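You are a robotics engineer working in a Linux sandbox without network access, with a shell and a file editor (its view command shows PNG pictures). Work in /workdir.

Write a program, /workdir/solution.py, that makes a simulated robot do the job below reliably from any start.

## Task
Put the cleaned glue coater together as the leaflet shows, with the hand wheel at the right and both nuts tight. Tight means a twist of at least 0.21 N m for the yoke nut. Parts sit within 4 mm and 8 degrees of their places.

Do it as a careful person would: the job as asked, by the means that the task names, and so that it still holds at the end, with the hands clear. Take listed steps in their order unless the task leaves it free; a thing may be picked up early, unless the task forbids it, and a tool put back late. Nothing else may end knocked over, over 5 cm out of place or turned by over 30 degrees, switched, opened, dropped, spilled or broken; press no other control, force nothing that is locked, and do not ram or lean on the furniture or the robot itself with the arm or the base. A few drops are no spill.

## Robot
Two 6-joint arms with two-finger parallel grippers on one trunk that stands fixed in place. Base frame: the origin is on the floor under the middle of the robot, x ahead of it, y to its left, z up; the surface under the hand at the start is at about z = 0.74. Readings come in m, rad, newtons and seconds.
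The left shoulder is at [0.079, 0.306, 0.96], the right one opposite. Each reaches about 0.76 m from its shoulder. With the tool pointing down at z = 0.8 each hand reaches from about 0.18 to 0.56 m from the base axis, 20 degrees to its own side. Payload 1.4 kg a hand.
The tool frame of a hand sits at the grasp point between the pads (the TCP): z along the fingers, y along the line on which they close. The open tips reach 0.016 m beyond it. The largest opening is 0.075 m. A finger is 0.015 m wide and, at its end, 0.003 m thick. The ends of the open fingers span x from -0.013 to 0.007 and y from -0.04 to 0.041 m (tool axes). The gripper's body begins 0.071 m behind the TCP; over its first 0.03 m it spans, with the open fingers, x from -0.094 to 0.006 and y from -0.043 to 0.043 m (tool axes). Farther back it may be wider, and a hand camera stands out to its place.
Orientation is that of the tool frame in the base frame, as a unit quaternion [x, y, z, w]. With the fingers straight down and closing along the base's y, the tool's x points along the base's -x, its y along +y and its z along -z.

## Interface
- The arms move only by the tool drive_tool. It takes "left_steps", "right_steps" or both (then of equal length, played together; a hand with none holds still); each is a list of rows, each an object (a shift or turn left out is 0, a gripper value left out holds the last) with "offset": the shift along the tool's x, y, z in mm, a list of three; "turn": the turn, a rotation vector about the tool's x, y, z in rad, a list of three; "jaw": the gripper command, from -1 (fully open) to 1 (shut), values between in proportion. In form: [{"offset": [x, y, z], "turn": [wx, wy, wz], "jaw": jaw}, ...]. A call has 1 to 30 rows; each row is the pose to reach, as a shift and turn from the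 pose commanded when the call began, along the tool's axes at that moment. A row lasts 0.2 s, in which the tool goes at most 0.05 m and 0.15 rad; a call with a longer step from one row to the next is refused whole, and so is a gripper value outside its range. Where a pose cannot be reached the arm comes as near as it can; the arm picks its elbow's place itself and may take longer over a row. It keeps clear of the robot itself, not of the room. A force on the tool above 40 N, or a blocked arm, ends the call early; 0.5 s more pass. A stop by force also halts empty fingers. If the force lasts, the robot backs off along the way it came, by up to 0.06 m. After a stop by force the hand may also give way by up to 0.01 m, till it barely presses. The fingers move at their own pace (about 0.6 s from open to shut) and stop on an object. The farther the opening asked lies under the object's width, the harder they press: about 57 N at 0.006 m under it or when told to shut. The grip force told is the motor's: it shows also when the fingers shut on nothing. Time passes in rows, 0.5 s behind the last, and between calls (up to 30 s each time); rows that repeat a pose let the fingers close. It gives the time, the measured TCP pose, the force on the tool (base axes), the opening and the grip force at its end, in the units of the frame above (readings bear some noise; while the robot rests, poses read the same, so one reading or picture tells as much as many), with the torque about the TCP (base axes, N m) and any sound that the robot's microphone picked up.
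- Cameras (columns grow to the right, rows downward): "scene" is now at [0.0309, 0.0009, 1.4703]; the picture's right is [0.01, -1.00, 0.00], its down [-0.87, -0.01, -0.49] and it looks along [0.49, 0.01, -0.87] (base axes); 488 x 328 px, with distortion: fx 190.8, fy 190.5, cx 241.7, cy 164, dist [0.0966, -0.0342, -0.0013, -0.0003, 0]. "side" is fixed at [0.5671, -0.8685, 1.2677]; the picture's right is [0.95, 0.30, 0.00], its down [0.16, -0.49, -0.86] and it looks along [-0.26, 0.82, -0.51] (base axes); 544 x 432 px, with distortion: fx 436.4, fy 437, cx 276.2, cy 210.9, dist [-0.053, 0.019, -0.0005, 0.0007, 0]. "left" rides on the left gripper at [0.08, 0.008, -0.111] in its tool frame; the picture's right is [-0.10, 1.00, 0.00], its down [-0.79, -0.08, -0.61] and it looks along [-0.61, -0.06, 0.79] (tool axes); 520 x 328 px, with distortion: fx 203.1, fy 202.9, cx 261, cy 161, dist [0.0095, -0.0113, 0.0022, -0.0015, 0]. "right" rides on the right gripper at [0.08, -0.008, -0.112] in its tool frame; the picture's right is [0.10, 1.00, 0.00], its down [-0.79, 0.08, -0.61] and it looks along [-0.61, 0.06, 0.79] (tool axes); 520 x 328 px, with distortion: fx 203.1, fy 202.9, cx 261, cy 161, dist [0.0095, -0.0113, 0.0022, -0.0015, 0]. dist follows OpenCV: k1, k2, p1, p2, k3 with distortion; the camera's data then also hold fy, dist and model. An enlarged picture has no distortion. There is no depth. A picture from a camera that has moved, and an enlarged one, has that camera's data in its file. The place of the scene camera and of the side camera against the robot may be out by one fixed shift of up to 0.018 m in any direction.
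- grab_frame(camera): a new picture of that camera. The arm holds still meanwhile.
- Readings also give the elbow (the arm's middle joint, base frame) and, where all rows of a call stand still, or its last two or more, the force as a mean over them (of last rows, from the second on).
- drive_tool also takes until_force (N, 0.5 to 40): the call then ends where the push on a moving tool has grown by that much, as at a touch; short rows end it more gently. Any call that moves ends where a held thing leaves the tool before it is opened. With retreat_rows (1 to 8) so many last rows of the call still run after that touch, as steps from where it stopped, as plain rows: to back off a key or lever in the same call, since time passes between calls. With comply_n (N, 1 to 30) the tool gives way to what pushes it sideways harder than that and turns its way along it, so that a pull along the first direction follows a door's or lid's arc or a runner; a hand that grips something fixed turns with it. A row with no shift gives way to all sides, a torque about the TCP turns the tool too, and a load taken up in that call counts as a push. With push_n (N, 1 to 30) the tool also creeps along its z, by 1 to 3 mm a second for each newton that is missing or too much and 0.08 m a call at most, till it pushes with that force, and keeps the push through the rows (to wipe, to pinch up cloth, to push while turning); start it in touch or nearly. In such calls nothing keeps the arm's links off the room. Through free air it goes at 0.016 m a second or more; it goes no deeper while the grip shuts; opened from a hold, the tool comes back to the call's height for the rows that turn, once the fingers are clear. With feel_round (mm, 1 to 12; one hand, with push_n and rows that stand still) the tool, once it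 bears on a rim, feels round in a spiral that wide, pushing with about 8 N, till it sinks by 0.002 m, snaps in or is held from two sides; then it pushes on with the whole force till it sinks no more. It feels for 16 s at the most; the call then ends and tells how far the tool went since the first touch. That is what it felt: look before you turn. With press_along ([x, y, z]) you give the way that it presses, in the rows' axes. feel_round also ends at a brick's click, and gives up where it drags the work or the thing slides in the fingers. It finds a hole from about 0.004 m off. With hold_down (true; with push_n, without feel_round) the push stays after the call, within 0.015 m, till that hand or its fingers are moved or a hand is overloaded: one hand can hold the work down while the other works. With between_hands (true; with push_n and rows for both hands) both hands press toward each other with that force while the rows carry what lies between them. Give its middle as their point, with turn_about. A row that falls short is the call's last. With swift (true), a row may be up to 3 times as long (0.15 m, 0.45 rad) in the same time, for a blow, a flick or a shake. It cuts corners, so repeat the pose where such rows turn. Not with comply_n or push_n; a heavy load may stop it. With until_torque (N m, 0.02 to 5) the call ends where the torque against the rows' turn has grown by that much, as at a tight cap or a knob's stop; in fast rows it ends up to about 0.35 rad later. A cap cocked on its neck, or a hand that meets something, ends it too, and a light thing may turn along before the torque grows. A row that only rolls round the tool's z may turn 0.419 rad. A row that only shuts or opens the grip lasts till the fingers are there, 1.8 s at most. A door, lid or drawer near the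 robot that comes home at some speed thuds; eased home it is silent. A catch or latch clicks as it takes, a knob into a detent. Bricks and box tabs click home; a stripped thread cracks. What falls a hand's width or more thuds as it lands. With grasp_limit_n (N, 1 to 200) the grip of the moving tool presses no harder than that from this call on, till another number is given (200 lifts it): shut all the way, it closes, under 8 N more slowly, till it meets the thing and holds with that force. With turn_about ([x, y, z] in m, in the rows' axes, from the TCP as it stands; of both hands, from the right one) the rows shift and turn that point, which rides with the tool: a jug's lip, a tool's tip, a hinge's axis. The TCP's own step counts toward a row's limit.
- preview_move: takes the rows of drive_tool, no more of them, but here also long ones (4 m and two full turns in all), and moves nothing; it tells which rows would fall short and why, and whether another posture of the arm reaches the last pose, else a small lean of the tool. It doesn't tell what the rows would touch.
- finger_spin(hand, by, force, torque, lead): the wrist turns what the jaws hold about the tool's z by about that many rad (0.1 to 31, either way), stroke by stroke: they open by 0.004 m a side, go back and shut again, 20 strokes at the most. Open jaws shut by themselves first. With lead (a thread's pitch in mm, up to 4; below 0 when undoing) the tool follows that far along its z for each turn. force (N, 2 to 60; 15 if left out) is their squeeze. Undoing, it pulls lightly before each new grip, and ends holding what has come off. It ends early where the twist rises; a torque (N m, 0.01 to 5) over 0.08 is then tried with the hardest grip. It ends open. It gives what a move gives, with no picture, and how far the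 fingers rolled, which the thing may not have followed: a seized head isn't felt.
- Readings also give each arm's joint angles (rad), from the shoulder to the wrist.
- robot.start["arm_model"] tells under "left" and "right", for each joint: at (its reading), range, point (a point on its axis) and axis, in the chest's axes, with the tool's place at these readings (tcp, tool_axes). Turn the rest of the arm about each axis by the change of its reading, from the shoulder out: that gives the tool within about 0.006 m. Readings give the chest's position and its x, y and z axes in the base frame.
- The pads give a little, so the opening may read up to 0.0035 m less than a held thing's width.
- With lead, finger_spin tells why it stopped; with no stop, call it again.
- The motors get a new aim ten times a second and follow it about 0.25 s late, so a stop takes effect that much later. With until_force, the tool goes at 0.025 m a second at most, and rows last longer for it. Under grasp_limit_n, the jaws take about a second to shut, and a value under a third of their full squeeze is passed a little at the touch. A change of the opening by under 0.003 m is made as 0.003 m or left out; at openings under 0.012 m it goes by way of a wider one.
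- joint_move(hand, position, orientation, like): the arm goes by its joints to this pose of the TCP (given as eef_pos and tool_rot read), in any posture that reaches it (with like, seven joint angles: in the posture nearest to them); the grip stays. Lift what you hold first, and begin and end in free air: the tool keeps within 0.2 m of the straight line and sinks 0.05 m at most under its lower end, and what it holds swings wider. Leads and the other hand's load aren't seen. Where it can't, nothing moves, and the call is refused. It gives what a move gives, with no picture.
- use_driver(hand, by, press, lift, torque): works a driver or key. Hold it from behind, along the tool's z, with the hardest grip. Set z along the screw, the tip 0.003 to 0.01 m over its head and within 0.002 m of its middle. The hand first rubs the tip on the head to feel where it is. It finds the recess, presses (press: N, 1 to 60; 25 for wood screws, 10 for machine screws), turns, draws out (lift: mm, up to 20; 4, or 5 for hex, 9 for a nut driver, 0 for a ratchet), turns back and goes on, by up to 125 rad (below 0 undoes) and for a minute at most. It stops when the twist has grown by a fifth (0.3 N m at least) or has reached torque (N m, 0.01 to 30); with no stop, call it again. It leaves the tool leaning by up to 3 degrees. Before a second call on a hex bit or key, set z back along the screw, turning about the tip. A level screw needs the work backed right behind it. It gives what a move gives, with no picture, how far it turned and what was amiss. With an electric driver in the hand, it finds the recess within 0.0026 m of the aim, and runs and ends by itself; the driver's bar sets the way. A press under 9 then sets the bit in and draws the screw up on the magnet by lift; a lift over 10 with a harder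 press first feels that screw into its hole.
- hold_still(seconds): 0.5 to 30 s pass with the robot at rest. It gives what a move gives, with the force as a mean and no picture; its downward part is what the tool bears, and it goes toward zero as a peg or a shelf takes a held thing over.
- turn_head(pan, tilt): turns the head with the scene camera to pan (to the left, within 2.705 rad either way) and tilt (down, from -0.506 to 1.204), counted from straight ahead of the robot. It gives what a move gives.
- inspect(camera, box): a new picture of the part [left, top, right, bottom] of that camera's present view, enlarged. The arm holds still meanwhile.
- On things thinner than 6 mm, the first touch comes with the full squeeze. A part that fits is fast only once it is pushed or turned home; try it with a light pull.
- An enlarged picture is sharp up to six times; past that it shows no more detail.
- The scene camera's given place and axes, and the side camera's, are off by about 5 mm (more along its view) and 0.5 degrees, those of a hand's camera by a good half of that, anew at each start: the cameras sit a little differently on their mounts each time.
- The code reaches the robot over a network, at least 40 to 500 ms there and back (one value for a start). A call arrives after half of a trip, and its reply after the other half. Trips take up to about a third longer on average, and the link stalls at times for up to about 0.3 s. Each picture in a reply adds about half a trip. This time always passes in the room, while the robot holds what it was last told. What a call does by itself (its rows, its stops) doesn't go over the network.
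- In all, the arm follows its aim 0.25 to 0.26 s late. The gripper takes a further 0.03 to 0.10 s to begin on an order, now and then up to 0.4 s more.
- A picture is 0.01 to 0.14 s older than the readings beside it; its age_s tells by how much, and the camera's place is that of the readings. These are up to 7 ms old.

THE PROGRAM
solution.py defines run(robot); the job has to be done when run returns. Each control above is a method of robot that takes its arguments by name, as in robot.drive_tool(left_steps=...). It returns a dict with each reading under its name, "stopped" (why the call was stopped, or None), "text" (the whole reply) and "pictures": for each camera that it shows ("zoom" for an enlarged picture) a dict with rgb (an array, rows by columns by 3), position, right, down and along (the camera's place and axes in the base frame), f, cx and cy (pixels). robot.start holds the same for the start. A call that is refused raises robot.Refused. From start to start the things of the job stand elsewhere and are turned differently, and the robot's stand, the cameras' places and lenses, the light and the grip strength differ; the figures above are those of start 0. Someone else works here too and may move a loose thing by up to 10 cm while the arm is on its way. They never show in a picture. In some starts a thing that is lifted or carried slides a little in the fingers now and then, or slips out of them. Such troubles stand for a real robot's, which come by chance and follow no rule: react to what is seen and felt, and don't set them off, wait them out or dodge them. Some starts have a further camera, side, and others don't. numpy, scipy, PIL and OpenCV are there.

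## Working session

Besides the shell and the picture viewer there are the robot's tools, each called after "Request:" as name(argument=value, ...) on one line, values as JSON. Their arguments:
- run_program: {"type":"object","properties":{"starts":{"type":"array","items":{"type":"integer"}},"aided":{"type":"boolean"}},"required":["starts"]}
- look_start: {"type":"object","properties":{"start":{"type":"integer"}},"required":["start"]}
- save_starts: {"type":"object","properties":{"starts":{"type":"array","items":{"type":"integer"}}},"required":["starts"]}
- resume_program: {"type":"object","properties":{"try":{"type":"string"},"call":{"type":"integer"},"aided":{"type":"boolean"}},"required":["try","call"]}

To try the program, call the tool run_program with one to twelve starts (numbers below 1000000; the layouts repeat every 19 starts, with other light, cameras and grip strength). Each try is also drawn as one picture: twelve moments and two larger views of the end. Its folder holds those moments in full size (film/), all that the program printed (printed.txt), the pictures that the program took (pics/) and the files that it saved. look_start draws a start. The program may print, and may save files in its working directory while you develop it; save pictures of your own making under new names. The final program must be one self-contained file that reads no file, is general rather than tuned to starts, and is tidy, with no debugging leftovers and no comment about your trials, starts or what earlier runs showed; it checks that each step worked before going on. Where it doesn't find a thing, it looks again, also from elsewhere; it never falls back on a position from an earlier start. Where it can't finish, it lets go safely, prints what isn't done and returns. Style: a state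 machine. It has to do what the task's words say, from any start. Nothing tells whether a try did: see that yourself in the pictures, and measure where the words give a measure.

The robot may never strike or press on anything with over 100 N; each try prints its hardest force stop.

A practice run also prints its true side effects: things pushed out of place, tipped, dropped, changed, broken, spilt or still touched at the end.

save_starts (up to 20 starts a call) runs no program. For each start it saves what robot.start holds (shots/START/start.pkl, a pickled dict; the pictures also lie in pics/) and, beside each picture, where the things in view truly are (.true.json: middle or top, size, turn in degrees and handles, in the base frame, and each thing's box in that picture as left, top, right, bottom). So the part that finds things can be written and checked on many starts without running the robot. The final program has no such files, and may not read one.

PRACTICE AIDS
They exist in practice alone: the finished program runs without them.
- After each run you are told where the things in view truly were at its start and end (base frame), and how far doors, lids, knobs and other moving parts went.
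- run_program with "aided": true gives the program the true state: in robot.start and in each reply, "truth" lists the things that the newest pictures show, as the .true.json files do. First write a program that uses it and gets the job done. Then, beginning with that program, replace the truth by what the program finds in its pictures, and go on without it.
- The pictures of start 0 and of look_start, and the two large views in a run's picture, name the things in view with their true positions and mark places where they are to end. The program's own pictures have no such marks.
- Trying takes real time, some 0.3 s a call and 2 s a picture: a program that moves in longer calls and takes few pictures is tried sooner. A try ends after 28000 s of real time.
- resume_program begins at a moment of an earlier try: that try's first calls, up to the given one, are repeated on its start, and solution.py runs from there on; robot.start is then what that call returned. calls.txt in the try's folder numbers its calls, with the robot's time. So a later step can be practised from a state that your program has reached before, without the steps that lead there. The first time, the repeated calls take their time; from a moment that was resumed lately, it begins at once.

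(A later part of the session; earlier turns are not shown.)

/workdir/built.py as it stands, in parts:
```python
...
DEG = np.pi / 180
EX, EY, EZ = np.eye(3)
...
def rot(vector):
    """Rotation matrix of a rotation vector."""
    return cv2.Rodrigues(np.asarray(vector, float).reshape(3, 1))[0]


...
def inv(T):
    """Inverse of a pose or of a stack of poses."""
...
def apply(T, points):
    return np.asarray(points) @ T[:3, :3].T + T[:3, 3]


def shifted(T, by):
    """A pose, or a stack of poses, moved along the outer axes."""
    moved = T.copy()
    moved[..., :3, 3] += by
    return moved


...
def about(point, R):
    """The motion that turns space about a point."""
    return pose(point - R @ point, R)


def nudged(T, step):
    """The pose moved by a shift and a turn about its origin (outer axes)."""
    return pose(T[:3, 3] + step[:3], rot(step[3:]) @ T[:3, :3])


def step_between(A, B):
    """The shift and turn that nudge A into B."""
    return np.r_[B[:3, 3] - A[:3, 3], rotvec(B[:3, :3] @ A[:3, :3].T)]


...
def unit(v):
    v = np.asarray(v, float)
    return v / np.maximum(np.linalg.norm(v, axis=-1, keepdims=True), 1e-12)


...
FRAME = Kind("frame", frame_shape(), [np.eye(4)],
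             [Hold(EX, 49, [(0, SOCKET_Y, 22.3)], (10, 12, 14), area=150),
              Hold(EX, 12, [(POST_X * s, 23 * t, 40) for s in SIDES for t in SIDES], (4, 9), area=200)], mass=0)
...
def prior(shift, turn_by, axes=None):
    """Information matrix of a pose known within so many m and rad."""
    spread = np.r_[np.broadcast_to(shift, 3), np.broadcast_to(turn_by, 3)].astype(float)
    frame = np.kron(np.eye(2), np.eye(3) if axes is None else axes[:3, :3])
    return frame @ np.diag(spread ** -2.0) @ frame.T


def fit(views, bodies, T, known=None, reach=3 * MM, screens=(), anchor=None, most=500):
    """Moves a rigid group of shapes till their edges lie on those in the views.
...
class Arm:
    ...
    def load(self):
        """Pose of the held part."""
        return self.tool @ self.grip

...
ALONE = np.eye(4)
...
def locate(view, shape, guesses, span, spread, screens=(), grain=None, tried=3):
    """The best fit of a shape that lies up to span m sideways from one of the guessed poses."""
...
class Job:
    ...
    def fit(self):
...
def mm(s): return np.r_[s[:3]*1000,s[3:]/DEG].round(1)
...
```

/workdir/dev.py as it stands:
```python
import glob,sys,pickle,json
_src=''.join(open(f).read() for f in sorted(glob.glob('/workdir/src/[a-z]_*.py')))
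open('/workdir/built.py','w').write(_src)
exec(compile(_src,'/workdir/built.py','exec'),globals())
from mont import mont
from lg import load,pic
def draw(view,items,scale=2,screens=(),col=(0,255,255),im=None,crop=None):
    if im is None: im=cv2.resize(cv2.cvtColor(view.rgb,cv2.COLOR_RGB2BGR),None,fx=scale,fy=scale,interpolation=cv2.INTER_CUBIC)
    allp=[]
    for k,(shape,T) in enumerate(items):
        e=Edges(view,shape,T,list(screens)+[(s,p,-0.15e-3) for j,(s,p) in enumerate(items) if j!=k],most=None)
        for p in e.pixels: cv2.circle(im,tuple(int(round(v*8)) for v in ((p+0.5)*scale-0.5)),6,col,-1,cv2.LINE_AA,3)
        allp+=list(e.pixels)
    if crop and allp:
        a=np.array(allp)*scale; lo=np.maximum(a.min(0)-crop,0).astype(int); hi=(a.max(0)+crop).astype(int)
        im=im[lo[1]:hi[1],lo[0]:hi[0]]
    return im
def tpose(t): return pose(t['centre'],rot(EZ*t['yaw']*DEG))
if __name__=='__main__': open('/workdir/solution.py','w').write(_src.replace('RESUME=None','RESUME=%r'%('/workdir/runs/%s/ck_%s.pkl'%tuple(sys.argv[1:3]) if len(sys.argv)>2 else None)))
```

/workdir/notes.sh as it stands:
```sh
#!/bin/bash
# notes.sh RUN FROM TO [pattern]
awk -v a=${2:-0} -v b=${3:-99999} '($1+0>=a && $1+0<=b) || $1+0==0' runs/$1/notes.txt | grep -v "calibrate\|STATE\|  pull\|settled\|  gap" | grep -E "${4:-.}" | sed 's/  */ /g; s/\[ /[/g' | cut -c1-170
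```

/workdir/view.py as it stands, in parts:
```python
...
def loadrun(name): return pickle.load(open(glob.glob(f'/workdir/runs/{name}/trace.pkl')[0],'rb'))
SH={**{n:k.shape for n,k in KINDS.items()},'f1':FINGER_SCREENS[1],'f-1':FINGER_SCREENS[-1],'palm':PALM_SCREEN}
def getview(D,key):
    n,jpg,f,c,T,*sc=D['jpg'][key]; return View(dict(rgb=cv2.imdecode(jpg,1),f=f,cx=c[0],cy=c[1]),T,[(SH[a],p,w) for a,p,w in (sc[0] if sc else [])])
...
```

```bash
cd /workdir; cat src/j_job.py src/x_dev.py; cat view.py lg.py mont.py
```

```text
# ---------------------------------------------------------------- the job

class State(enum.Enum):
    SURVEY, CALIBRATE, MAKE_ROOM, PULL, CHOOSE, TAKE, SET_DOWN, FIT, CHECK, SCREW, SEARCH, FINISH, END = range(13)


class Job:
    """The state machine.  Each state is a method that returns the next state."""

    def __init__(self, robot):
        self.robot = robot
        self.arms = [Arm(robot, hand) for hand in HANDS]
        self.linkages = [arm.linkage for arm in self.arms]
        self.steps = leaflet_steps()
        self.bench = self.thing = self.leg = self.berth = None
        self.setbacks = self.pulls = 0

    def run(self, state=State.SURVEY):
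        while state is not State.END:
            checkpoint(self, state)
            try:
                state = getattr(self, state.name.lower())()
            except Trouble as trouble:
                state = self.recover(trouble)

    @property
    def arm(self):
        return self.arms[self.leg.arm]

    def calibrate(self):
        for arm in self.arms:
            calibrate(arm, self.bench)
            arm.park(self.bench)
        self.berth = berth(self.bench)
        return State.MAKE_ROOM

    def make_room(self):
        """Takes loose parts out of the way on which the frame slides into the arms' reach."""
        bench = self.bench
        if norm(self.berth[:3, 3] - bench.frame.place) > 20 * MM and self.pulls < 3:
            bench.reserved = swept(bench.frame.T, self.berth)
            way = cKDTree(bench.reserved[:, :2])
            blocking = [t for t in bench.things[1:] if way.query(t.cloud[:, :2])[0].min() < 18 * MM]
            if not blocking:
                return State.PULL
            for self.thing in blocking:
                legs = plan_aside(bench, self.linkages, self.thing)
                if legs:
                    self.leg = legs[0]
                    return State.TAKE
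        self.berth, bench.reserved = None, bench.reserved[:0]
        return State.CHOOSE

    def pull(self):
        """Slides the frame, which is too heavy to lift, toward the robot."""
        bench, self.thing = self.bench, self.bench.frame
        self.pulls += 1
        self.leg = plan_pull(bench, self.linkages, self.berth)
        note("PULL", bench.frame.place, self.berth[:3, 3], self.leg and (HANDS[self.leg.arm], self.leg.width, inv(bench.frame.T)[:3] @ self.leg.take[:, 3]))
        if not self.leg:
            self.pulls = 3
            return State.MAKE_ROOM
        arm = self.arm
        self.grasp()
        start, force = arm.tool, 6.0
        goal = shifted(start, (self.berth[:3, 3] - bench.frame.place) * (1, 1, 0))
        for _ in range(30):
            here = np.r_[arm.tool[:2, 3], start[2, 3]]
            left = goal[:3, 3] - here
            if norm(left) < 4 * MM or force > 27:
                break
            step = unit(left) * min(norm(left), 15 * MM)
            arm.press((pose(here + step, start[:3, :3]), force * unit(left) + 10 * EZ), pace=4 * MM)
            force += 150 * (here + step - arm.tool[:3, 3]) @ unit(left)
            note("  pull", force, mm(step_between(goal, arm.tool)))
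        arm.relax()
        arm.relax()
        T = arm.load
        bench.move_frame(pose(np.r_[T[:2, 3], TABLE_Z], rot(EZ * yaw_of(T))))
        self.let_go(self.leg.opening)
        self.find_frame(arm)
        return State.MAKE_ROOM

    def find_frame(self, arm):
        """Measures the frame anew after it may have moved."""
        bench = self.bench
        for _ in range(3):
            view = arm.look(extent(FRAME.shape, bench.frame.T), 15 * MM)
            guesses = [bench.frame.T @ turn(EZ, a * 3 * DEG) for a in range(-3, 4)]
            found = locate(view, FRAME.shape, guesses, 25 * MM, prior((0.02, 0.02, 0.004), (0.01, 0.01, 0.1)),
                           screens_near(bench, bench.frame))
            note("find frame", found.share, mm(step_between(bench.frame.T, found.T)))
            if found.share > 0.45:
                return bench.move_frame(found.T)
            arm.follow(arm.route(bench, lookouts(arm, bench, _ + 1)[-1]))
        raise Trouble("the frame is not found")

    def choose(self):
        """Picks the leaflet's next part and the way to its seat."""
        seats = next((free for free in ([s for s in step if not s.thing] for step in self.steps) if free), None)
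        if not seats:
            return State.FINISH
        loose = [t for t in self.bench.things if t.kind is seats[0].kind and not t.seat]
        if self.thing in loose:
            loose = [self.thing]
        plans = [(plan(self.bench, self.linkages, thing, seats), thing) for thing in loose]
        if not plans:
            return State.SEARCH
        (legs, worth), self.thing = max(plans, key=lambda p: p[0][1])
        if not legs:
            raise Trouble(f"no way is found to bring the {self.thing.kind.name} to its place")
        self.leg = legs[0]
        note("PLAN", self.thing.kind.name, len(legs), HANDS[self.leg.arm], self.leg.width * 1000, worth, np.degrees(np.arccos(-self.leg.take[2, 2])), np.degrees(np.arccos(-self.leg.leave[2, 2])))
        return State.TAKE

    def grasp(self):
        """Looks at the thing from close by, and shuts the fingers on it."""
        arm, bench, thing, leg = self.arm, self.bench, self.thing, self.leg
        self.arms[1 - leg.arm].park(bench)
        hold = inv(thing.T) @ leg.take
        arm.opening = leg.opening
        for _ in range(3):
            arm.travel(bench, backed(thing.T @ hold, STAND_OFF))
            view = arm.look(extent(thing.kind.shape, thing.T), 12 * MM)
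            found = locate(view, thing.kind.shape, [thing.T], 12 * MM, prior(4 * MM, 3 * DEG),
                           screens_near(bench, thing))
            miss = step_between(thing.T, found.T)
            note("take", thing.kind.name, found.share, mm(miss))
            if found.share < 0.35:
                raise Trouble(f"the {thing.kind.name} is not where it was")
            thing.T = found.T
            if norm(miss[:3]) < 8 * MM:
                break
        goal = thing.T @ hold
        arm.move(backed(goal, 35 * MM), backed(goal, 20 * MM), goal, pace=6 * MM)
        arm.settle(goal)
        note("  settled", mm(step_between(goal, arm.tool)))
        arm.grip = inv(arm.tool) @ thing.T
        arm.grip[1, 3] = inv(hold)[1, 3]
        arm.set_jaws(0.0)
        note("  gap", arm.gap / MM, leg.width / MM)
        arm.held = thing
        if abs(arm.gap - leg.width + 1 * MM) > 3.5 * MM:
            self.let_go(leg.opening)
            raise Trouble(f"the {thing.kind.name} does not sit right in the fingers")

    def let_go(self, opening):
        arm = self.arm
        if arm.held is not self.bench.frame:
            arm.held.T = arm.load
        arm.held = None
        arm.relax()
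        arm.set_jaws(opening)
        if arm.gap < opening - 1.5 * MM:
            arm.set_jaws(arm.gap - 3 * MM)
        arm.move(backed(arm.tool, STAND_OFF))

    def take(self):
        self.grasp()
        arm = self.arm
        arm.move(shifted(arm.tool, self.leg.start.lift * EZ))
        measure_grip(arm, self.bench, arm.look(extent(self.thing.kind.shape, arm.load), 6 * MM), 2 * MM)
        return State.FIT if isinstance(self.leg.goal, SeatStation) else State.SET_DOWN

    def set_down(self):
        arm, leg = self.arm, self.leg
        goal = self.thing.kind.nearest(leg.goal.T, leg.leave @ arm.grip)
        arm.travel(self.bench, shifted(goal, LIFT * EZ) @ inv(arm.grip))
        arm.press((shifted(goal, -3 * MM * EZ) @ inv(arm.grip), NO_PUSH), pace=5 * MM)
        note("set down", mm(step_between(goal, arm.load)))
        self.let_go(leg.opening)
        self.thing.T = shifted(goal, (self.thing.place - goal[:3, 3]) * (1, 1, 0))
        return State.CHOOSE if self.berth is None else State.MAKE_ROOM

    def fit(self):
        fitting = Fitting(self.arm, self.bench, self.leg)
        fitting.enter()
        if self.thing.kind is NUT:
            return State.SCREW
        fitting.lower()
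        self.let_go(self.leg.width + fitting.seat.spare)
        return State.CHECK

    def check(self):
        """Looks whether the part that was let go sits in its seat."""
        bench, thing, seat = self.bench, self.thing, self.leg.goal.seat
        seat.tries += 1
        T = find_in_seat(self.arm, bench, thing, seat)
        if T is None:
            raise Trouble(f"the {thing.kind.name} does not show in its seat")
        if seat.off(inv(bench.frame.T) @ T) < 1:
            thing.seat, seat.thing = seat, thing
        else:
            note("NOT SEATED")
            thing.T = T
        return State.CHOOSE


import re, pickle, sys, time, traceback
np.set_printoptions(precision=3, suppress=True, linewidth=200)
KINDS={'coater frame':FRAME,'glue trough':TROUGH,'feed table':FEED,'steel roller':STEEL,'rubber roller':RUBBER,'yoke':YOKE,'lower bearing':LOWER,'middle bearing':MIDDLE,'upper bearing':UPPER,'spring sleeve':SLEEVE,'yoke nut':NUT}
def mm(s): return np.r_[s[:3]*1000,s[3:]/DEG].round(1)
LOG={'n':0,'f':None,'truth':{}, 'trace':[]}
def note(*a):
    if LOG['f'] is None: return
    print(LOG['n'],*[round(float(x),2) if isinstance(x,(float,np.floating)) else x for x in a],file=LOG['f'],flush=True)
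class Spy:
    def __init__(s,r): s.r=r; s.start=r.start; s.Refused=r.Refused
    def __getattr__(s,name):
        def call(**kw):
            r=getattr(s.r,name)(**kw); LOG['n']+=1
            if 'truth' in r and r.get('pictures'): LOG['last']=r['truth']
            LOG['trace'].append((name,kw,{k:v for k,v in r.items() if k!='pictures'}))
            if r.get('stopped'): note('STOPPED',r['stopped'])
            for l in r['text'].split('\n'):
                if not re.match(r'(clock|left.|right.|chest|head pan|taken|truth|stopped)|.*f, cx and cy',l) or 'out of reach' in l: note('TEXT',l[:200])
            return r
        return call
LOG['fits']=[]; LOG['follow']=[]; LOG['jpg']={}
_fit=fit
def fit(views,bodies,T,known=None,reach=3*MM,screens=(),anchor=None,most=500):
    r=_fit(views,bodies,T,known,reach,screens,anchor,most)
    if LOG['f'] is not None:
        names={id(k.shape):n for n,k in KINDS.items()}
        for v in views:
            if not hasattr(v,'key'):
                v.key=len(LOG['jpg']); LOG['jpg'][v.key]=(LOG['n'],cv2.imencode('.jpg',v.rgb,[cv2.IMWRITE_JPEG_QUALITY,96])[1],v.f,v.centre,v.T)
        sc={id(FINGER_SCREENS[1]):'f1',id(FINGER_SCREENS[-1]):'f-1',id(PALM_SCREEN):'palm',**names}
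        for v in views: LOG['jpg'][v.key]=LOG['jpg'][v.key][:4]+(v.T,[(sc.get(id(s)),p,w) for s,p,w in v.screens])
        LOG['fits'].append((LOG['n'],[v.key for v in views],[(names.get(id(s)),p) for s,p in bodies],T,r.T,r.share,r.score,[(sc.get(id(s)),p,w) for s,p,w in screens],known))
    return r
_follow=Arm.follow
def follow(self,path,push=None):
    q0=self.q.copy(); lag=self.lag.copy(); n=LOG['n']
    _follow(self,path,push); free=push is None
    LOG['follow'].append((n,self.hand,q0,np.array(path),self.aim,self.q.copy(),lag,self.held.kind.name if self.held else None,self._yielding(self.q,NO_PUSH),free,push))
Arm.follow=follow
def dump(): pickle.dump({k:LOG[k] for k in('trace','fits','follow','jpg')},open('trace.pkl','wb'))
def tp(t):
    k=KINDS[t['name']]; T=pose(t['centre'],rot(EZ*t['yaw']*DEG)); c=(k.shape.low+k.shape.high)/2
    return k,T@pose(-c+(1.5e-3*EZ+0*c if 0 else 0)) if k is not FRAME else T@pose((0,0.0178,-0.074))
def bench_of(tr):
    b=Bench(Thing(*tp([t for t in tr if t['name']=='coater frame'][0])))
    for t in tr:
        if t['name'] not in KINDS: continue
        k,T=tp(t)
        if k is FRAME: continue
        if t['tilt']>40 and k in(FEED,NUT,SLEEVE,LOWER,MIDDLE,UPPER):
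            R=k.rests[{FEED:2 if t['tilt']<60 else 3,NUT:2,SLEEVE:1,LOWER:2,MIDDLE:1,UPPER:1}[k]]; T=T@R
        b.things.append(Thing(k,T))
        if k in (STEEL,RUBBER): b.fixtures=np.vstack([b.fixtures,apply(T,STANDS)])
        if k is STEEL: M=T
    R=pose(M[:3,3],rot(EZ*(yaw_of(M)+np.pi/2)))
    b.mats=[(R@pose((0.031,0.008,0)),np.array([0.168,0.16])),(R@pose((0.034,-0.595,0)),np.array([0.168,0.16]))]
    b.front=np.r_[R[:2,0],-R[:2,0]@R[:2,3]+0.187]
    y,z=np.meshgrid(np.arange(-0.21,0.21,0.008),np.arange(0.74,1.0,0.008))
    b.fixtures=np.vstack([b.fixtures,apply(R,np.c_[0.265+0*y.ravel(),y.ravel()-0.3,z.ravel()-R[2,3]])])
    return b
def survey(job):
    robot=job.robot
    for arm in job.arms:
        arm.follow(arm._spaced([arm.q,arm._lifted(arm.q,1.02,0),Arm.PARKED]))
    robot.turn_head(pan=0.03,tilt=1.0)
    cam=View(robot.grab_frame(camera='scene')['pictures']['scene']); tr=LOG['last']
    pano=panorama(robot,cam,WORK_AREA,5); pickle.dump((pano.rgb,pano.f,pano.centre,pano.T,tr),open('pano.pkl','wb'))
    job.bench=bench_of(tr)
    return State.CALIBRATE
def search(job):
    for a in job.arms: a.park(job.bench)
    job.robot.grab_frame(camera='scene'); b=job.bench
    for t in bench_of(LOG['last']).things[1:]:
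        own=[o for o in b.things if o.kind is t.kind]
        if min(norm(o.place-t.place) for o in own)>0.015 and job.thing.kind is t.kind:
            job.thing.T=t.T; note('REFOUND',t.kind.name,t.place)
    return State.CHOOSE if job.berth is None else State.MAKE_ROOM
def recover(job,trouble):
    note('TROUBLE',trouble); job.setbacks+=1
    if job.setbacks>2 or any(a.held for a in job.arms) or 'no way' in str(trouble): return State.END
    return State.SEARCH
Job.survey=survey; Job.search=search; Job.recover=recover; Job.finish=Job.screw=lambda job: State.END
def truth_note(job):
    job.robot.grab_frame(camera='side' if 'side' in job.robot.start['pictures'] else 'scene'); fr=[t for t in LOG['last'] if t['name']=='coater frame']
    F=tp(fr[0])[1] if fr else job.bench.frame.T
    for t in LOG['last']:
        if job.thing and KINDS.get(t['name']) is job.thing.kind:
            p=apply(inv(F),np.array(t['centre']))
            if t['name']=='coater frame': note('   TRUE',F[:3,3],t['yaw'],t['tilt'],'believed',job.bench.frame.place,yaw_of(job.bench.frame.T)/DEG)
            elif abs(p[0])<0.13 and abs(p[1])<0.1: note('   TRUE',t['name'],(p*1000).round(0),(t['yaw']-yaw_of(F)/DEG+180)%360-180,t['tilt'])
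class Pk(pickle.Pickler):
    def persistent_id(s,o):
        if isinstance(o,Kind): return [n for n,k in KINDS.items() if k is o][0]
        if isinstance(o,Spy): return 'robot'
        if isinstance(o,View): return None
    def reducer_override(s,o):
        if type(o).__module__==Job.__module__ and not isinstance(o,(type,Kind,enum.Enum)) and hasattr(o,'__dict__') and not callable(o):
            d={k:v for k,v in o.__dict__.items() if k not in('scores','checked','grips','cloud','_tones','rgb')}
            return (__import__('types').SimpleNamespace,(),{**d,'_cls':type(o).__name__})
        return NotImplemented
def revive(o,seen):
    if id(o) in seen: return seen[id(o)]
    if type(o).__name__=='SimpleNamespace':
        n=seen[id(o)]=object.__new__(globals()[o._cls])
        for k,v in o.__dict__.items():
            if k!='_cls': setattr(n,k,revive(v,seen))
        return n
    if isinstance(o,list):
        n=seen[id(o)]=[]; n+=[revive(v,seen) for v in o]; return n
    return o
def thaw(path,robot):
    class Un(pickle.Unpickler):
        def persistent_load(s,p): return robot if p=='robot' else KINDS[p]
    job,state,n=Un(open(path,'rb')).load()
    job=revive(job,{})
    for a,b in zip(sum(job.steps,[]),sum(leaflet_steps(),[])):
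        a.__dict__.update({k:v for k,v in b.__dict__.items() if k not in('thing','tries')})
    for k,v in Job.DEFAULTS.items(): job.__dict__.setdefault(k,v)
    return job,State[state],n
def checkpoint(job,state):
    if LOG.get('state') in(State.CHECK,State.PULL) and 'last' in LOG: truth_note(job)
    LOG['state']=state; note('STATE',state.name)
    Pk(open(f'ck_{LOG["n"]}.pkl','wb')).dump((job,state.name,LOG['n']))
Job.DEFAULTS={}
RESUME=None
def run(robot):
    LOG['f']=open('notes.txt','w'); robot=Spy(robot)
    try:
        if RESUME:
            job,state,LOG['n']=thaw(RESUME,robot)
        else: job,state=Job(robot),State.SURVEY
        job.run(state)
    except Exception: note(traceback.format_exc()); print('crash')
    dump()
from dev import *
def loadrun(name): return pickle.load(open(glob.glob(f'/workdir/runs/{name}/trace.pkl')[0],'rb'))
SH={**{n:k.shape for n,k in KINDS.items()},'f1':FINGER_SCREENS[1],'f-1':FINGER_SCREENS[-1],'palm':PALM_SCREEN}
def getview(D,key):
    n,jpg,f,c,T,*sc=D['jpg'][key]; return View(dict(rgb=cv2.imdecode(jpg,1),f=f,cx=c[0],cy=c[1]),T,[(SH[a],p,w) for a,p,w in (sc[0] if sc else [])])
def shown(D,n,scale=1.0,plain=False):
    out={}; best={}
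    for F in D['fits']:
        if F[0]==n:
            for key in F[1]:
                k=(key,F[2][0][0])
                if k not in best or F[6]>best[k][6]: best[k]=F
    for (key,name),F in best.items():
        v=getview(D,key)
        out[key]=draw(v,[] if plain else [(SH[nm],F[4]@p) for nm,p in F[2] if nm],scale,[(SH[a],p,w) for a,p,w in F[7] if a],im=out.get(key),col=(0,255,255) if key not in out else (255,0,255))
        cv2.putText(out[key],str(n),(3,14),0,0.5,(0,255,255),1)
    return list(out.values())
if __name__=='__main__':
    D=loadrun(sys.argv[1]); ims=[]
    for n in sys.argv[4:]: ims+=shown(D,abs(int(n)),float(sys.argv[3]),int(n)<0)
    mont(ims,'v/a.png',int(sys.argv[2]),1.0)
import pickle,sys,cv2
from mont import mont
def load(run):
    import glob
    return pickle.load(open(glob.glob(f'/workdir/runs/{run:03d}_*/log.pkl')[0],'rb'))
def pic(L,i): return list(L[i][2]['pictures'].values())[0]
def bgr(p): return cv2.cvtColor(p['rgb'],cv2.COLOR_RGB2BGR)
if __name__=='__main__':
    L=load(int(sys.argv[1])); ims=[]
    for i in sys.argv[5:]:
        im=bgr(pic(L,int(i))); cv2.putText(im,i,(3,14),0,0.5,(0,255,255),1); ims.append(im)
    mont(ims,sys.argv[2],int(sys.argv[3]),float(sys.argv[4]))
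import sys, cv2, numpy as np
def mont(files, out, cols=2, scale=1.0):
    ims=[cv2.imread(f) if isinstance(f,str) else f for f in files]
    ims=[cv2.resize(i,None,fx=scale,fy=scale,interpolation=cv2.INTER_CUBIC if scale>1 else cv2.INTER_AREA) for i in ims]
    h=max(i.shape[0] for i in ims); w=max(i.shape[1] for i in ims)
    rows=(len(ims)+cols-1)//cols
    M=np.zeros((rows*h,cols*w,3),np.uint8)
    for k,i in enumerate(ims):
        r,c=divmod(k,cols); M[r*h:r*h+i.shape[0],c*w:c*w+i.shape[1]]=i
    cv2.imwrite(out,M)
if __name__=='__main__':
    mont(sys.argv[4:],sys.argv[1],int(sys.argv[2]),float(sys.argv[3]))
```

```bash
cd /workdir; ls v runs shots; ./notes.sh 018_start11 228 400 | head -80
```

```text
runs:
001_start0
003_start0
004_start0
005_start0
006_start0
007_start13
007_start3
007_start8
007_start9
008_start1
008_start9
009_start9
010_start9
011_start4
011_start9
012_start0
012_start11
012_start9
013_start9
014_start1
014_start11
014_start4
015_start11
015_start18
016_start11
016_start18
017_start11
018_start11

shots:
0
1
10
11
12
13
14
15
16
17
18
2
3
4
5
6
7
8
9

v:
a.png
b.png
c.png
p_014_start11.png
p_014_start4.png
232 take steel roller 0.55 [-0.1 -3.1 -1.3 -0. -0. -0.6]
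239 grip 0.58 749.46 [0.3 0. -1.9 0.1 -1.1 -0.1]
242 grip 0.61 722.1 [0. -0.1 -0.3 0. 0.1 -0.2]
243 frame 0.67 [1.7 -2.6 -1.9 -0.3 0. -0.3]
245 grip 0.55 581.63 [-0. 0.1 0.1 -0. -0.2 0.2]
246 frame 0.68 [-0.7 1. 0.4 -0. -0. -0. ]
250 catch [3. -0.] [-0. -3.] [2.862 0.013 5.135] [3.961 -0.683 -0.408] [-0.718 -0.623 -2.678] [0.541 0.601 -4.873]
258 frame 0.69 [-0.5 -2.3 -1.3 0.1 -0. -0.2]
262 frame 0.64 [-0.6 0. -0.9 -0. 0.2 0.2]
262 CHECK steel roller 0.63 1407.83 [-2.1 0.3 1.6 -0.3 0.3 0.1] 0.87
263 TRUE steel roller [9. 0. 44.] 0.0 2
263 PLAN middle bearing 1 right 20.0 -1.89 10.0 9.88
267 take middle bearing 0.77 [-3. 4.9 -0.5 0.6 -0.4 -0.2]
274 grip 0.58 1450.68 [0.6 -0.3 -1.1 1.4 1.5 0.1]
276 grip 0.79 1256.06 [-0.9 0. 0.7 -0.1 -1. -0. ]
277 frame 0.76 [2.3 -1.2 1. 0.3 -0.3 -0.1]
279 grip 0.8 1178.56 [0. 0.1 0.1 -0.2 0.1 -0.1]
280 frame 0.73 [-0.2 0.1 -0.5 -0.1 0.1 -0. ]
287 catch [3. -3.] [-4.5 9. ] [2.647 -1.913 5.186] [1.937 -3.677 0.087] [-1.761 4.946 -1.09 ] [0.821 1.041 -21.593]
289 grip 0.83 1098.03 [0.6 -0.1 -0.5 0.1 0.5 0.2]
290 frame 0.66 [-1.6 1.5 -0.1 0.3 0.3 0.4]
290 depth [-0.827 -0.55 -21.223] [-1. 0.3 -0.5]
291 down 8.0 [1.024 0.181 7.088]
299 frame 0.7 [0.3 -0.2 -0.9 -0.2 -0.1 0. ]
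303 frame 0.62 [0.4 -2.5 -1.1 -0.3 0. -0.2]
303 CHECK middle bearing 0.74 2015.18 [-0.4 0.9 5.8 0.1 -1.8 -0.3] 2.57
306 frame 0.68 [-2. 1.1 -1. -0.6 0.1 -0.3]
306 CHECK middle bearing 0.7 2494.16 [-0.6 0.9 5.8 -0.1 -1.7 -0.9] 2.57
309 frame 0.66 [0.2 -0.8 -1.1 -0.2 -0.1 -0.1]
309 CHECK middle bearing 0.67 3688.2 [-0.5 0.9 5.9 -0.1 -1.7 -0.9] 2.59
309 NOT SEATED
310 TRUE middle bearing [-78. -0. 69.] 0.0 2
310 PLAN middle bearing 1 left 20.0 -1.82 4.75 4.36
314 take middle bearing 0.47 [-1.3 -8. 4.8 -0.8 1.9 1.5]
316 take middle bearing 0.79 [2.3 9.4 -3.6 2.3 -1.8 -0.9]
318 take middle bearing 0.4 [-0.9 -9.3 5. -4.7 1.1 -0.5]
325 grip 0.45 1513.37 [7.3 0.5 1.4 -0.6 8.1 -1. ]
327 grip 0.67 1175.73 [-1.1 -0.6 8. 0.9 -4.3 0.4]
328 frame 0.68 [0.7 -2. -0.5 -0.6 -0. -0.1]
330 grip 0.63 1245.65 [-0. 0. 0.1 -0.1 0. -0. ]
331 frame 0.64 [-0.6 -0.2 -0.9 0.3 -0.1 -0.4]
338 catch [-3. 3.] [4.5 -9. ] [-3.479 4.958 9.389] [-3.102 3.14 1.03 ] [0.959 -3.197 1.029] [2.694 -4.193 -1.091]
340 grip 0.65 1220.67 [-0. 0. 0. -0.1 -0.1 0.1]
341 frame 0.44 [0.8 0.2 -0.7 0.1 0. 0.3]
341 depth [1.86 -3.352 5.822] [-0.8 -1.3 -1.5]
343 grip 0.66 1244.02 [-0. -0. 0. 0.1 0. -0.1]
344 frame 0.33 [0.6 -2. -3.5 -0.1 0.7 0.7]
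351 catch [3. 3.] [4.5 9. ] [-0.409 -0.497 30.498] [-2.811 11.075 6.008] [-11.954 2.662 7.935] [-10.77 3.505 5.422]
353 grip 0.63 1180.14 [-0.1 -0.1 -0. 0.1 -0.2 0.7]
354 frame 0.32 [1.5 11.1 -2.1 2.4 -0.7 -0.3]
354 depth [-9.365 4.665 6.02 ] [-0.4 1.2 -4.3]
356 grip 0.63 1249.07 [0. 0.1 0. 0. 0.1 -0.3]
357 frame 0.34 [0.6 -0.7 -2.2 0.1 -0.2 0.4]
364 catch [-3. -3.] [-4.5 -9. ] [-8.9 2.634 22.225] [-9.325 3.922 6.409] [-0.049 11.056 12.62 ] [-3.432 7.452 5.645]
366 grip 0.63 1225.79 [0.3 0.1 -0.4 -0.2 0. -0.2]
367 frame 0.34 [0.8 4.5 -2.8 0.9 -0.1 0.4]
367 depth [-0.865 8.903 6.087] [0.9 -0.7 -2.8]
369 grip 0.63 1237.22 [-0.2 -0.1 0.4 -0. -0.1 0. ]
370 frame 0.3 [2.4 8.7 -2.7 2.4 -0.1 -0. ]
377 catch [3. -3.] [-4.5 9. ] [-1.611 2.679 23.271] [-2.665 4.324 9.431] [-9.009 10.677 9.764] [-9.606 3.899 6.391]
379 grip 0.61 1184.81 [-0.2 -0.2 0.3 0.2 -0. 0.7]
380 frame 0.35 [0.5 4.4 -2.6 0.5 -0.7 0.3]
380 depth [-8.154 4.919 5.962] [-0.4 0.9 -3.9]
382 grip 0.64 1248.53 [0.1 0.1 -0.1 -0.1 0.1 -0.5]
383 frame 0.35 [1. -1. -2.5 -0.2 -0.4 0.2]
390 catch [-3. 3.] [4.5 -9. ] [-8.25 8.762 22.504] [-7.753 5.372 12.901] [-0.168 -6.212 12.127] [-1.785 -9.362 5.802]
392 grip 0.63 1252.36 [0.3 0.1 -0.4 -0.2 0. 0.2]
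393 frame 0.38 [-0.4 -0.3 -0.4 0.4 0.4 -0.4]
393 depth [-0.062 -8.44 6.133] [-1.7 -1.2 -4.9]
395 grip 0.66 1238.66 [-0.1 -0.1 0.3 0.2 0.1 -0.2]
396 frame 0.34 [0.1 -1. -2.2 0.6 0.5 0.1]
```

View /workdir/start0/pics/000_side.png

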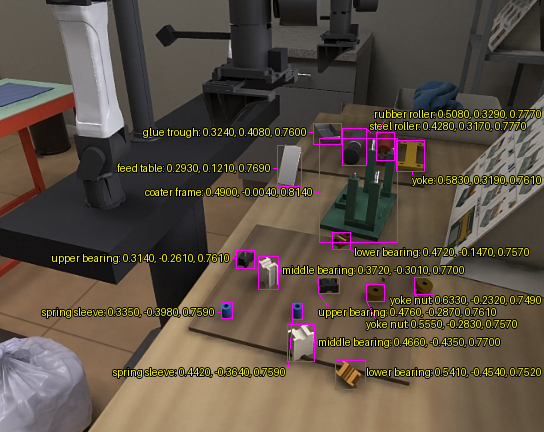

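```bash
cd /workdir; cat > /tmp/t1.py <<'EOF'
import sys; sys.path.insert(0,'/workdir')
from view import *
D=loadrun('018_start11')
done=set()
for F in D['fits']:
    n,keys,bodies,T0,T1,share,score,sc,known=F
    if bodies[0][0]!='coater frame' or len(keys)<2 or n in done: continue
    done.add(n)
    if n not in (243,277,290,328,331,341,344,354,357,367,380): continue
    views=[getview(D,k) for k in keys]; screens=[(SH[a],p,w) for a,p,w in sc if a]
    t=time.time()
    f0=fit(views,[(FRAME.shape,ALONE)],T0,prior(.003,.012),.004,screens); t1=time.time()
    v=views[-1]; mid=apply(T0,0.08*EZ); ray=unit(mid-v.eye)
    gs=[shifted(about(mid,rot(ray*r*2*DEG))@T0,ray*d*.006) for r in range(-2,3) for d in (-1,0,1)]
    f1=locate(v,FRAME.shape,gs,.015,prior(.01,.06),screens,tried=3); t2=time.time()
    f2=fit(views,[(FRAME.shape,ALONE)],f1.T,prior(.01,.06),.002,screens)
    print(n,'%.2f'%f0.share,mm(step_between(T0,f0.T)),'| %.2f %.2f'%(f1.share,f2.share),mm(step_between(T0,f2.T)),'t %.2f %.2f'%(t1-t,t2-t1))
EOF
OMP_NUM_THREADS=1 python3 /tmp/t1.py
```

```text
243 0.65 [ 1.6 -2.5 -2.2 -0.4  0.1 -0.2] | 0.65 0.65 [ 1.6 -2.5 -2.3 -0.4  0.1 -0.2] t 0.10 0.28
277 0.46 [ 1.8  0.6 -2.9  0.2 -0.   0.3] | 0.73 0.73 [ 2.3 -1.2  1.   0.3 -0.3 -0.1] t 0.11 0.30
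290 0.68 [-1.7  1.4  0.1  0.2  0.1  0.1] | 0.69 0.68 [-1.7  1.4  0.   0.2  0.1  0.1] t 0.14 0.31
328 0.66 [ 0.6 -2.  -0.5 -0.6 -0.  -0.1] | 0.64 0.66 [ 0.6 -2.  -0.5 -0.6 -0.  -0.1] t 0.13 0.34
331 0.65 [-0.6 -0.2 -0.9  0.2 -0.2 -0.4] | 0.62 0.65 [-0.6 -0.3 -0.9  0.2 -0.2 -0.4] t 0.15 0.41
341 0.58 [ 0.9  1.3 -1.1  0.6 -0.   0.4] | 0.52 0.50 [ 0.3 -2.   0.5 -1.4  0.3  0.6] t 0.18 0.41
344 0.31 [ 0.6 -0.7 -1.9  0.2  0.   0.8] | 0.30 0.33 [ 1.5  3.4 -3.2  0.4  0.4 -0. ] t 0.16 0.39
354 0.32 [ 0.8 -0.1 -4.4  1.  -0.4  0.1] | 0.33 0.30 [ 0.7 -4.7 -6.1 -0.5  1.1  2.6] t 0.15 0.31
357 0.38 [ 0.3 -1.7 -3.5  0.   0.5  0.4] | 0.37 0.39 [-0.6 -4.7 -6.7  0.8  0.5 -1.5] t 0.12 0.31
367 0.32 [ 0.5 -0.8 -3.3  0.8  0.5  0.4] | 0.36 0.30 [ 0.2 -8.3 -4.3 -0.9  0.5 -0.7] t 0.29 0.28
380 0.30 [ 0.2 -0.  -2.1  0.5  0.5 -0. ] | 0.31 0.37 [ 1.1 -2.9 -5.3  1.   0.1 -0. ] t 0.14 0.31
```

```bash
cd /workdir; OMP_NUM_THREADS=1 python3 view.py 018_start11 2 1.3 331 341 344 354; python3 - <<'EOF'
import pickle,numpy as np
D=pickle.load(open('/workdir/runs/018_start11/trace.pkl','rb'))
for i,(n,kw,r) in enumerate(D['trace']):
    k=i+229
    if 329<=k<=345: print(k,n,np.round(r.get('left_eef_pos',0),4),r.get('left_force'),r.get('left_finger_gap'),r.get('stopped'))
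EOF
```

```text
329 drive_tool [0.3181 0.0642 0.928 ] [-0.4, 0.6, 0.5] 0.0194 None
330 inspect 0 None None None
331 inspect 0 None None None
332 drive_tool [0.3046 0.0609 0.9261] [2.3, -2.0, -0.3] 0.0194 None
333 drive_tool [0.3055 0.0623 0.9252] [-0.3, 1.7, 0.0] 0.0194 None
334 drive_tool [0.3034 0.0615 0.9237] [-0.1, 0.8, 0.5] 0.0194 None
335 drive_tool [0.3049 0.063  0.9249] [0.8, -1.0, -0.3] 0.0194 None
336 drive_tool [0.3048 0.0616 0.916 ] [1.0, 1.4, 0.4] 0.0194 None
337 drive_tool [0.3088 0.0558 0.9161] [-3.3, 4.5, 1.2] 0.0194 None
338 drive_tool [0.3185 0.0586 0.9158] [0.6, -0.9, 9.3] 0.0194 None
339 drive_tool [0.3185 0.0592 0.9166] [-0.8, 0.6, 1.3] 0.0194 None
340 inspect 0 None None None
341 inspect 0 None None None
342 drive_tool [0.3146 0.0613 0.9372] [-0.1, -0.3, -1.7] 0.0194 None
343 inspect 0 None None None
344 inspect 0 None None None
345 drive_tool [0.3283 0.0542 0.9404] [-2.6, 1.7, 0.3] 0.0194 None
```

View /workdir/v/a.png

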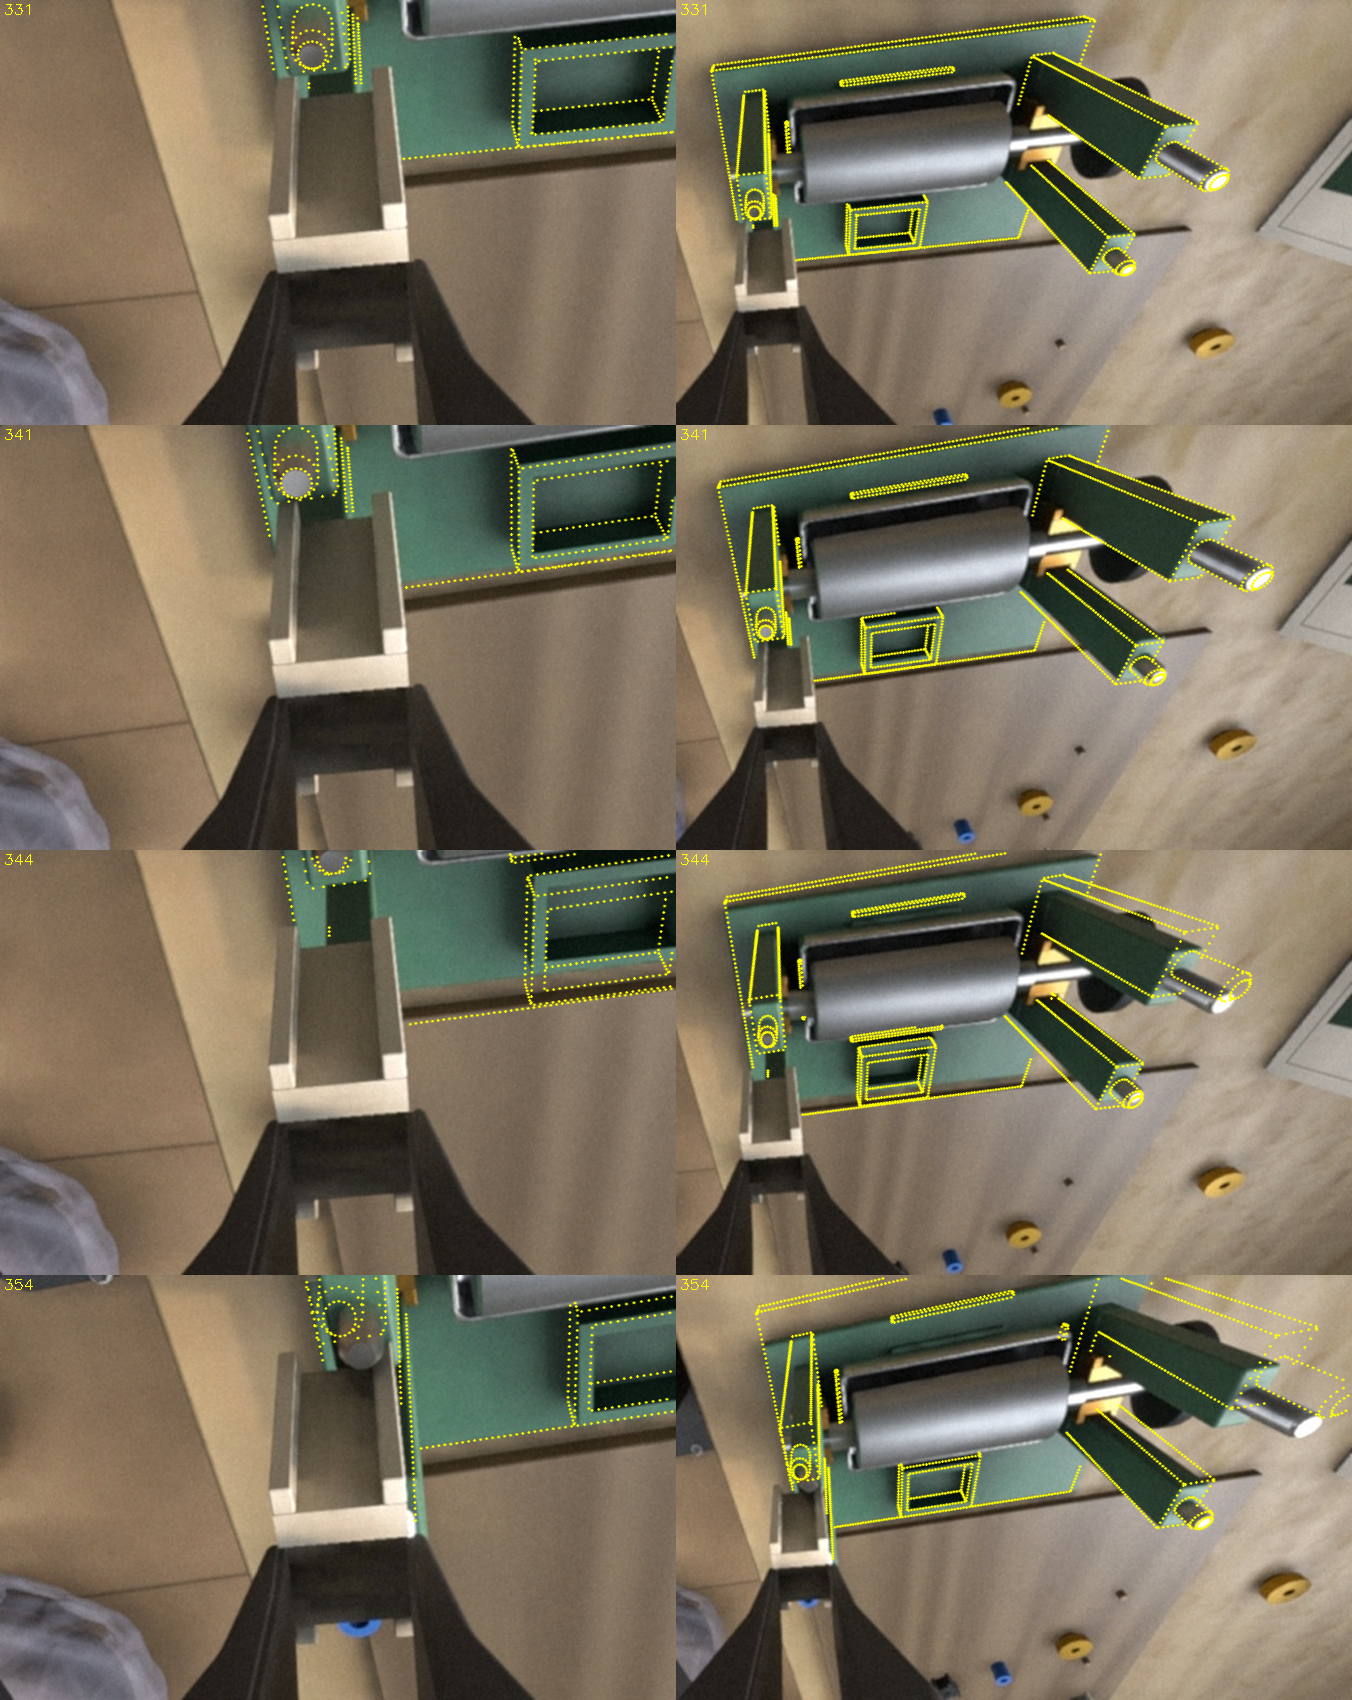

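```bash
cd /workdir; cat > /tmp/t1.py <<'EOF'
import sys; sys.path.insert(0,'/workdir')
from view import *
D=loadrun('018_start11')
done=set(); rng=np.random.default_rng(0); G=None
for F in D['fits']:
    n,keys,bodies,T0,T1,share,score,sc,known=F
    if bodies[0][0]!='coater frame' or len(keys)<2 or n in done: continue
    done.add(n)
    if n not in (331,341,344,354,357,367,380): continue
    views=[getview(D,k) for k in keys]; screens=[(SH[a],p,w) for a,p,w in sc if a]
    if G is None: G=T1; TS=T0; S0=screens
    screens=[(s,G@inv(TS)@p,w) for s,p,w in S0]
    res=[fit(views[-1:],[(FRAME.shape,ALONE)],nudged(G,rng.normal(size=6)*np.r_[[.004]*3,[.02]*3]*(k>0)),prior(.01,.06),.005,screens) for k in range(25)]
    b=max(res,key=lambda f:f.score)
    print(n,'%.2f'%res[0].share,'%.2f'%b.share,sum(r.share>b.share-.04 for r in res),mm(step_between(G,b.T)),'start',mm(step_between(G,T0)))
EOF
OMP_NUM_THREADS=1 python3 /tmp/t1.py
```

```text
331 0.61 0.62 2 [-0.  -0.1 -0.1  0.   0.   0.1] start [ 0.6  0.2  0.9 -0.3  0.1  0.4]
341 0.62 0.62 2 [ 0.5  1.   0.4 -0.   0.2  0.2] start [0. 0. 0. 0. 0. 0.]
344 0.60 0.60 4 [ 0.6  0.4  0.5 -0.1  0.5  0.3] start [ 0.8  0.2 -0.7  0.1  0.   0.3]
354 0.55 0.63 3 [ 0.9  2.3 -0.1  0.2  0.2  0.2] start [ 0.8  0.2 -0.7  0.1  0.   0.3]
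357 0.62 0.62 4 [ 0.3  0.3  1.  -0.   0.1 -0. ] start [ 0.8  0.2 -0.7  0.1  0.   0.3]
367 0.62 0.62 7 [ 0.5  0.6  0.1  0.   0.1 -0. ] start [ 0.8  0.2 -0.7  0.1  0.   0.3]
380 0.60 0.61 6 [ 0.1  0.5  0.1 -0.1  0.1 -0. ] start [ 0.8  0.2 -0.7  0.1  0.   0.3]
```

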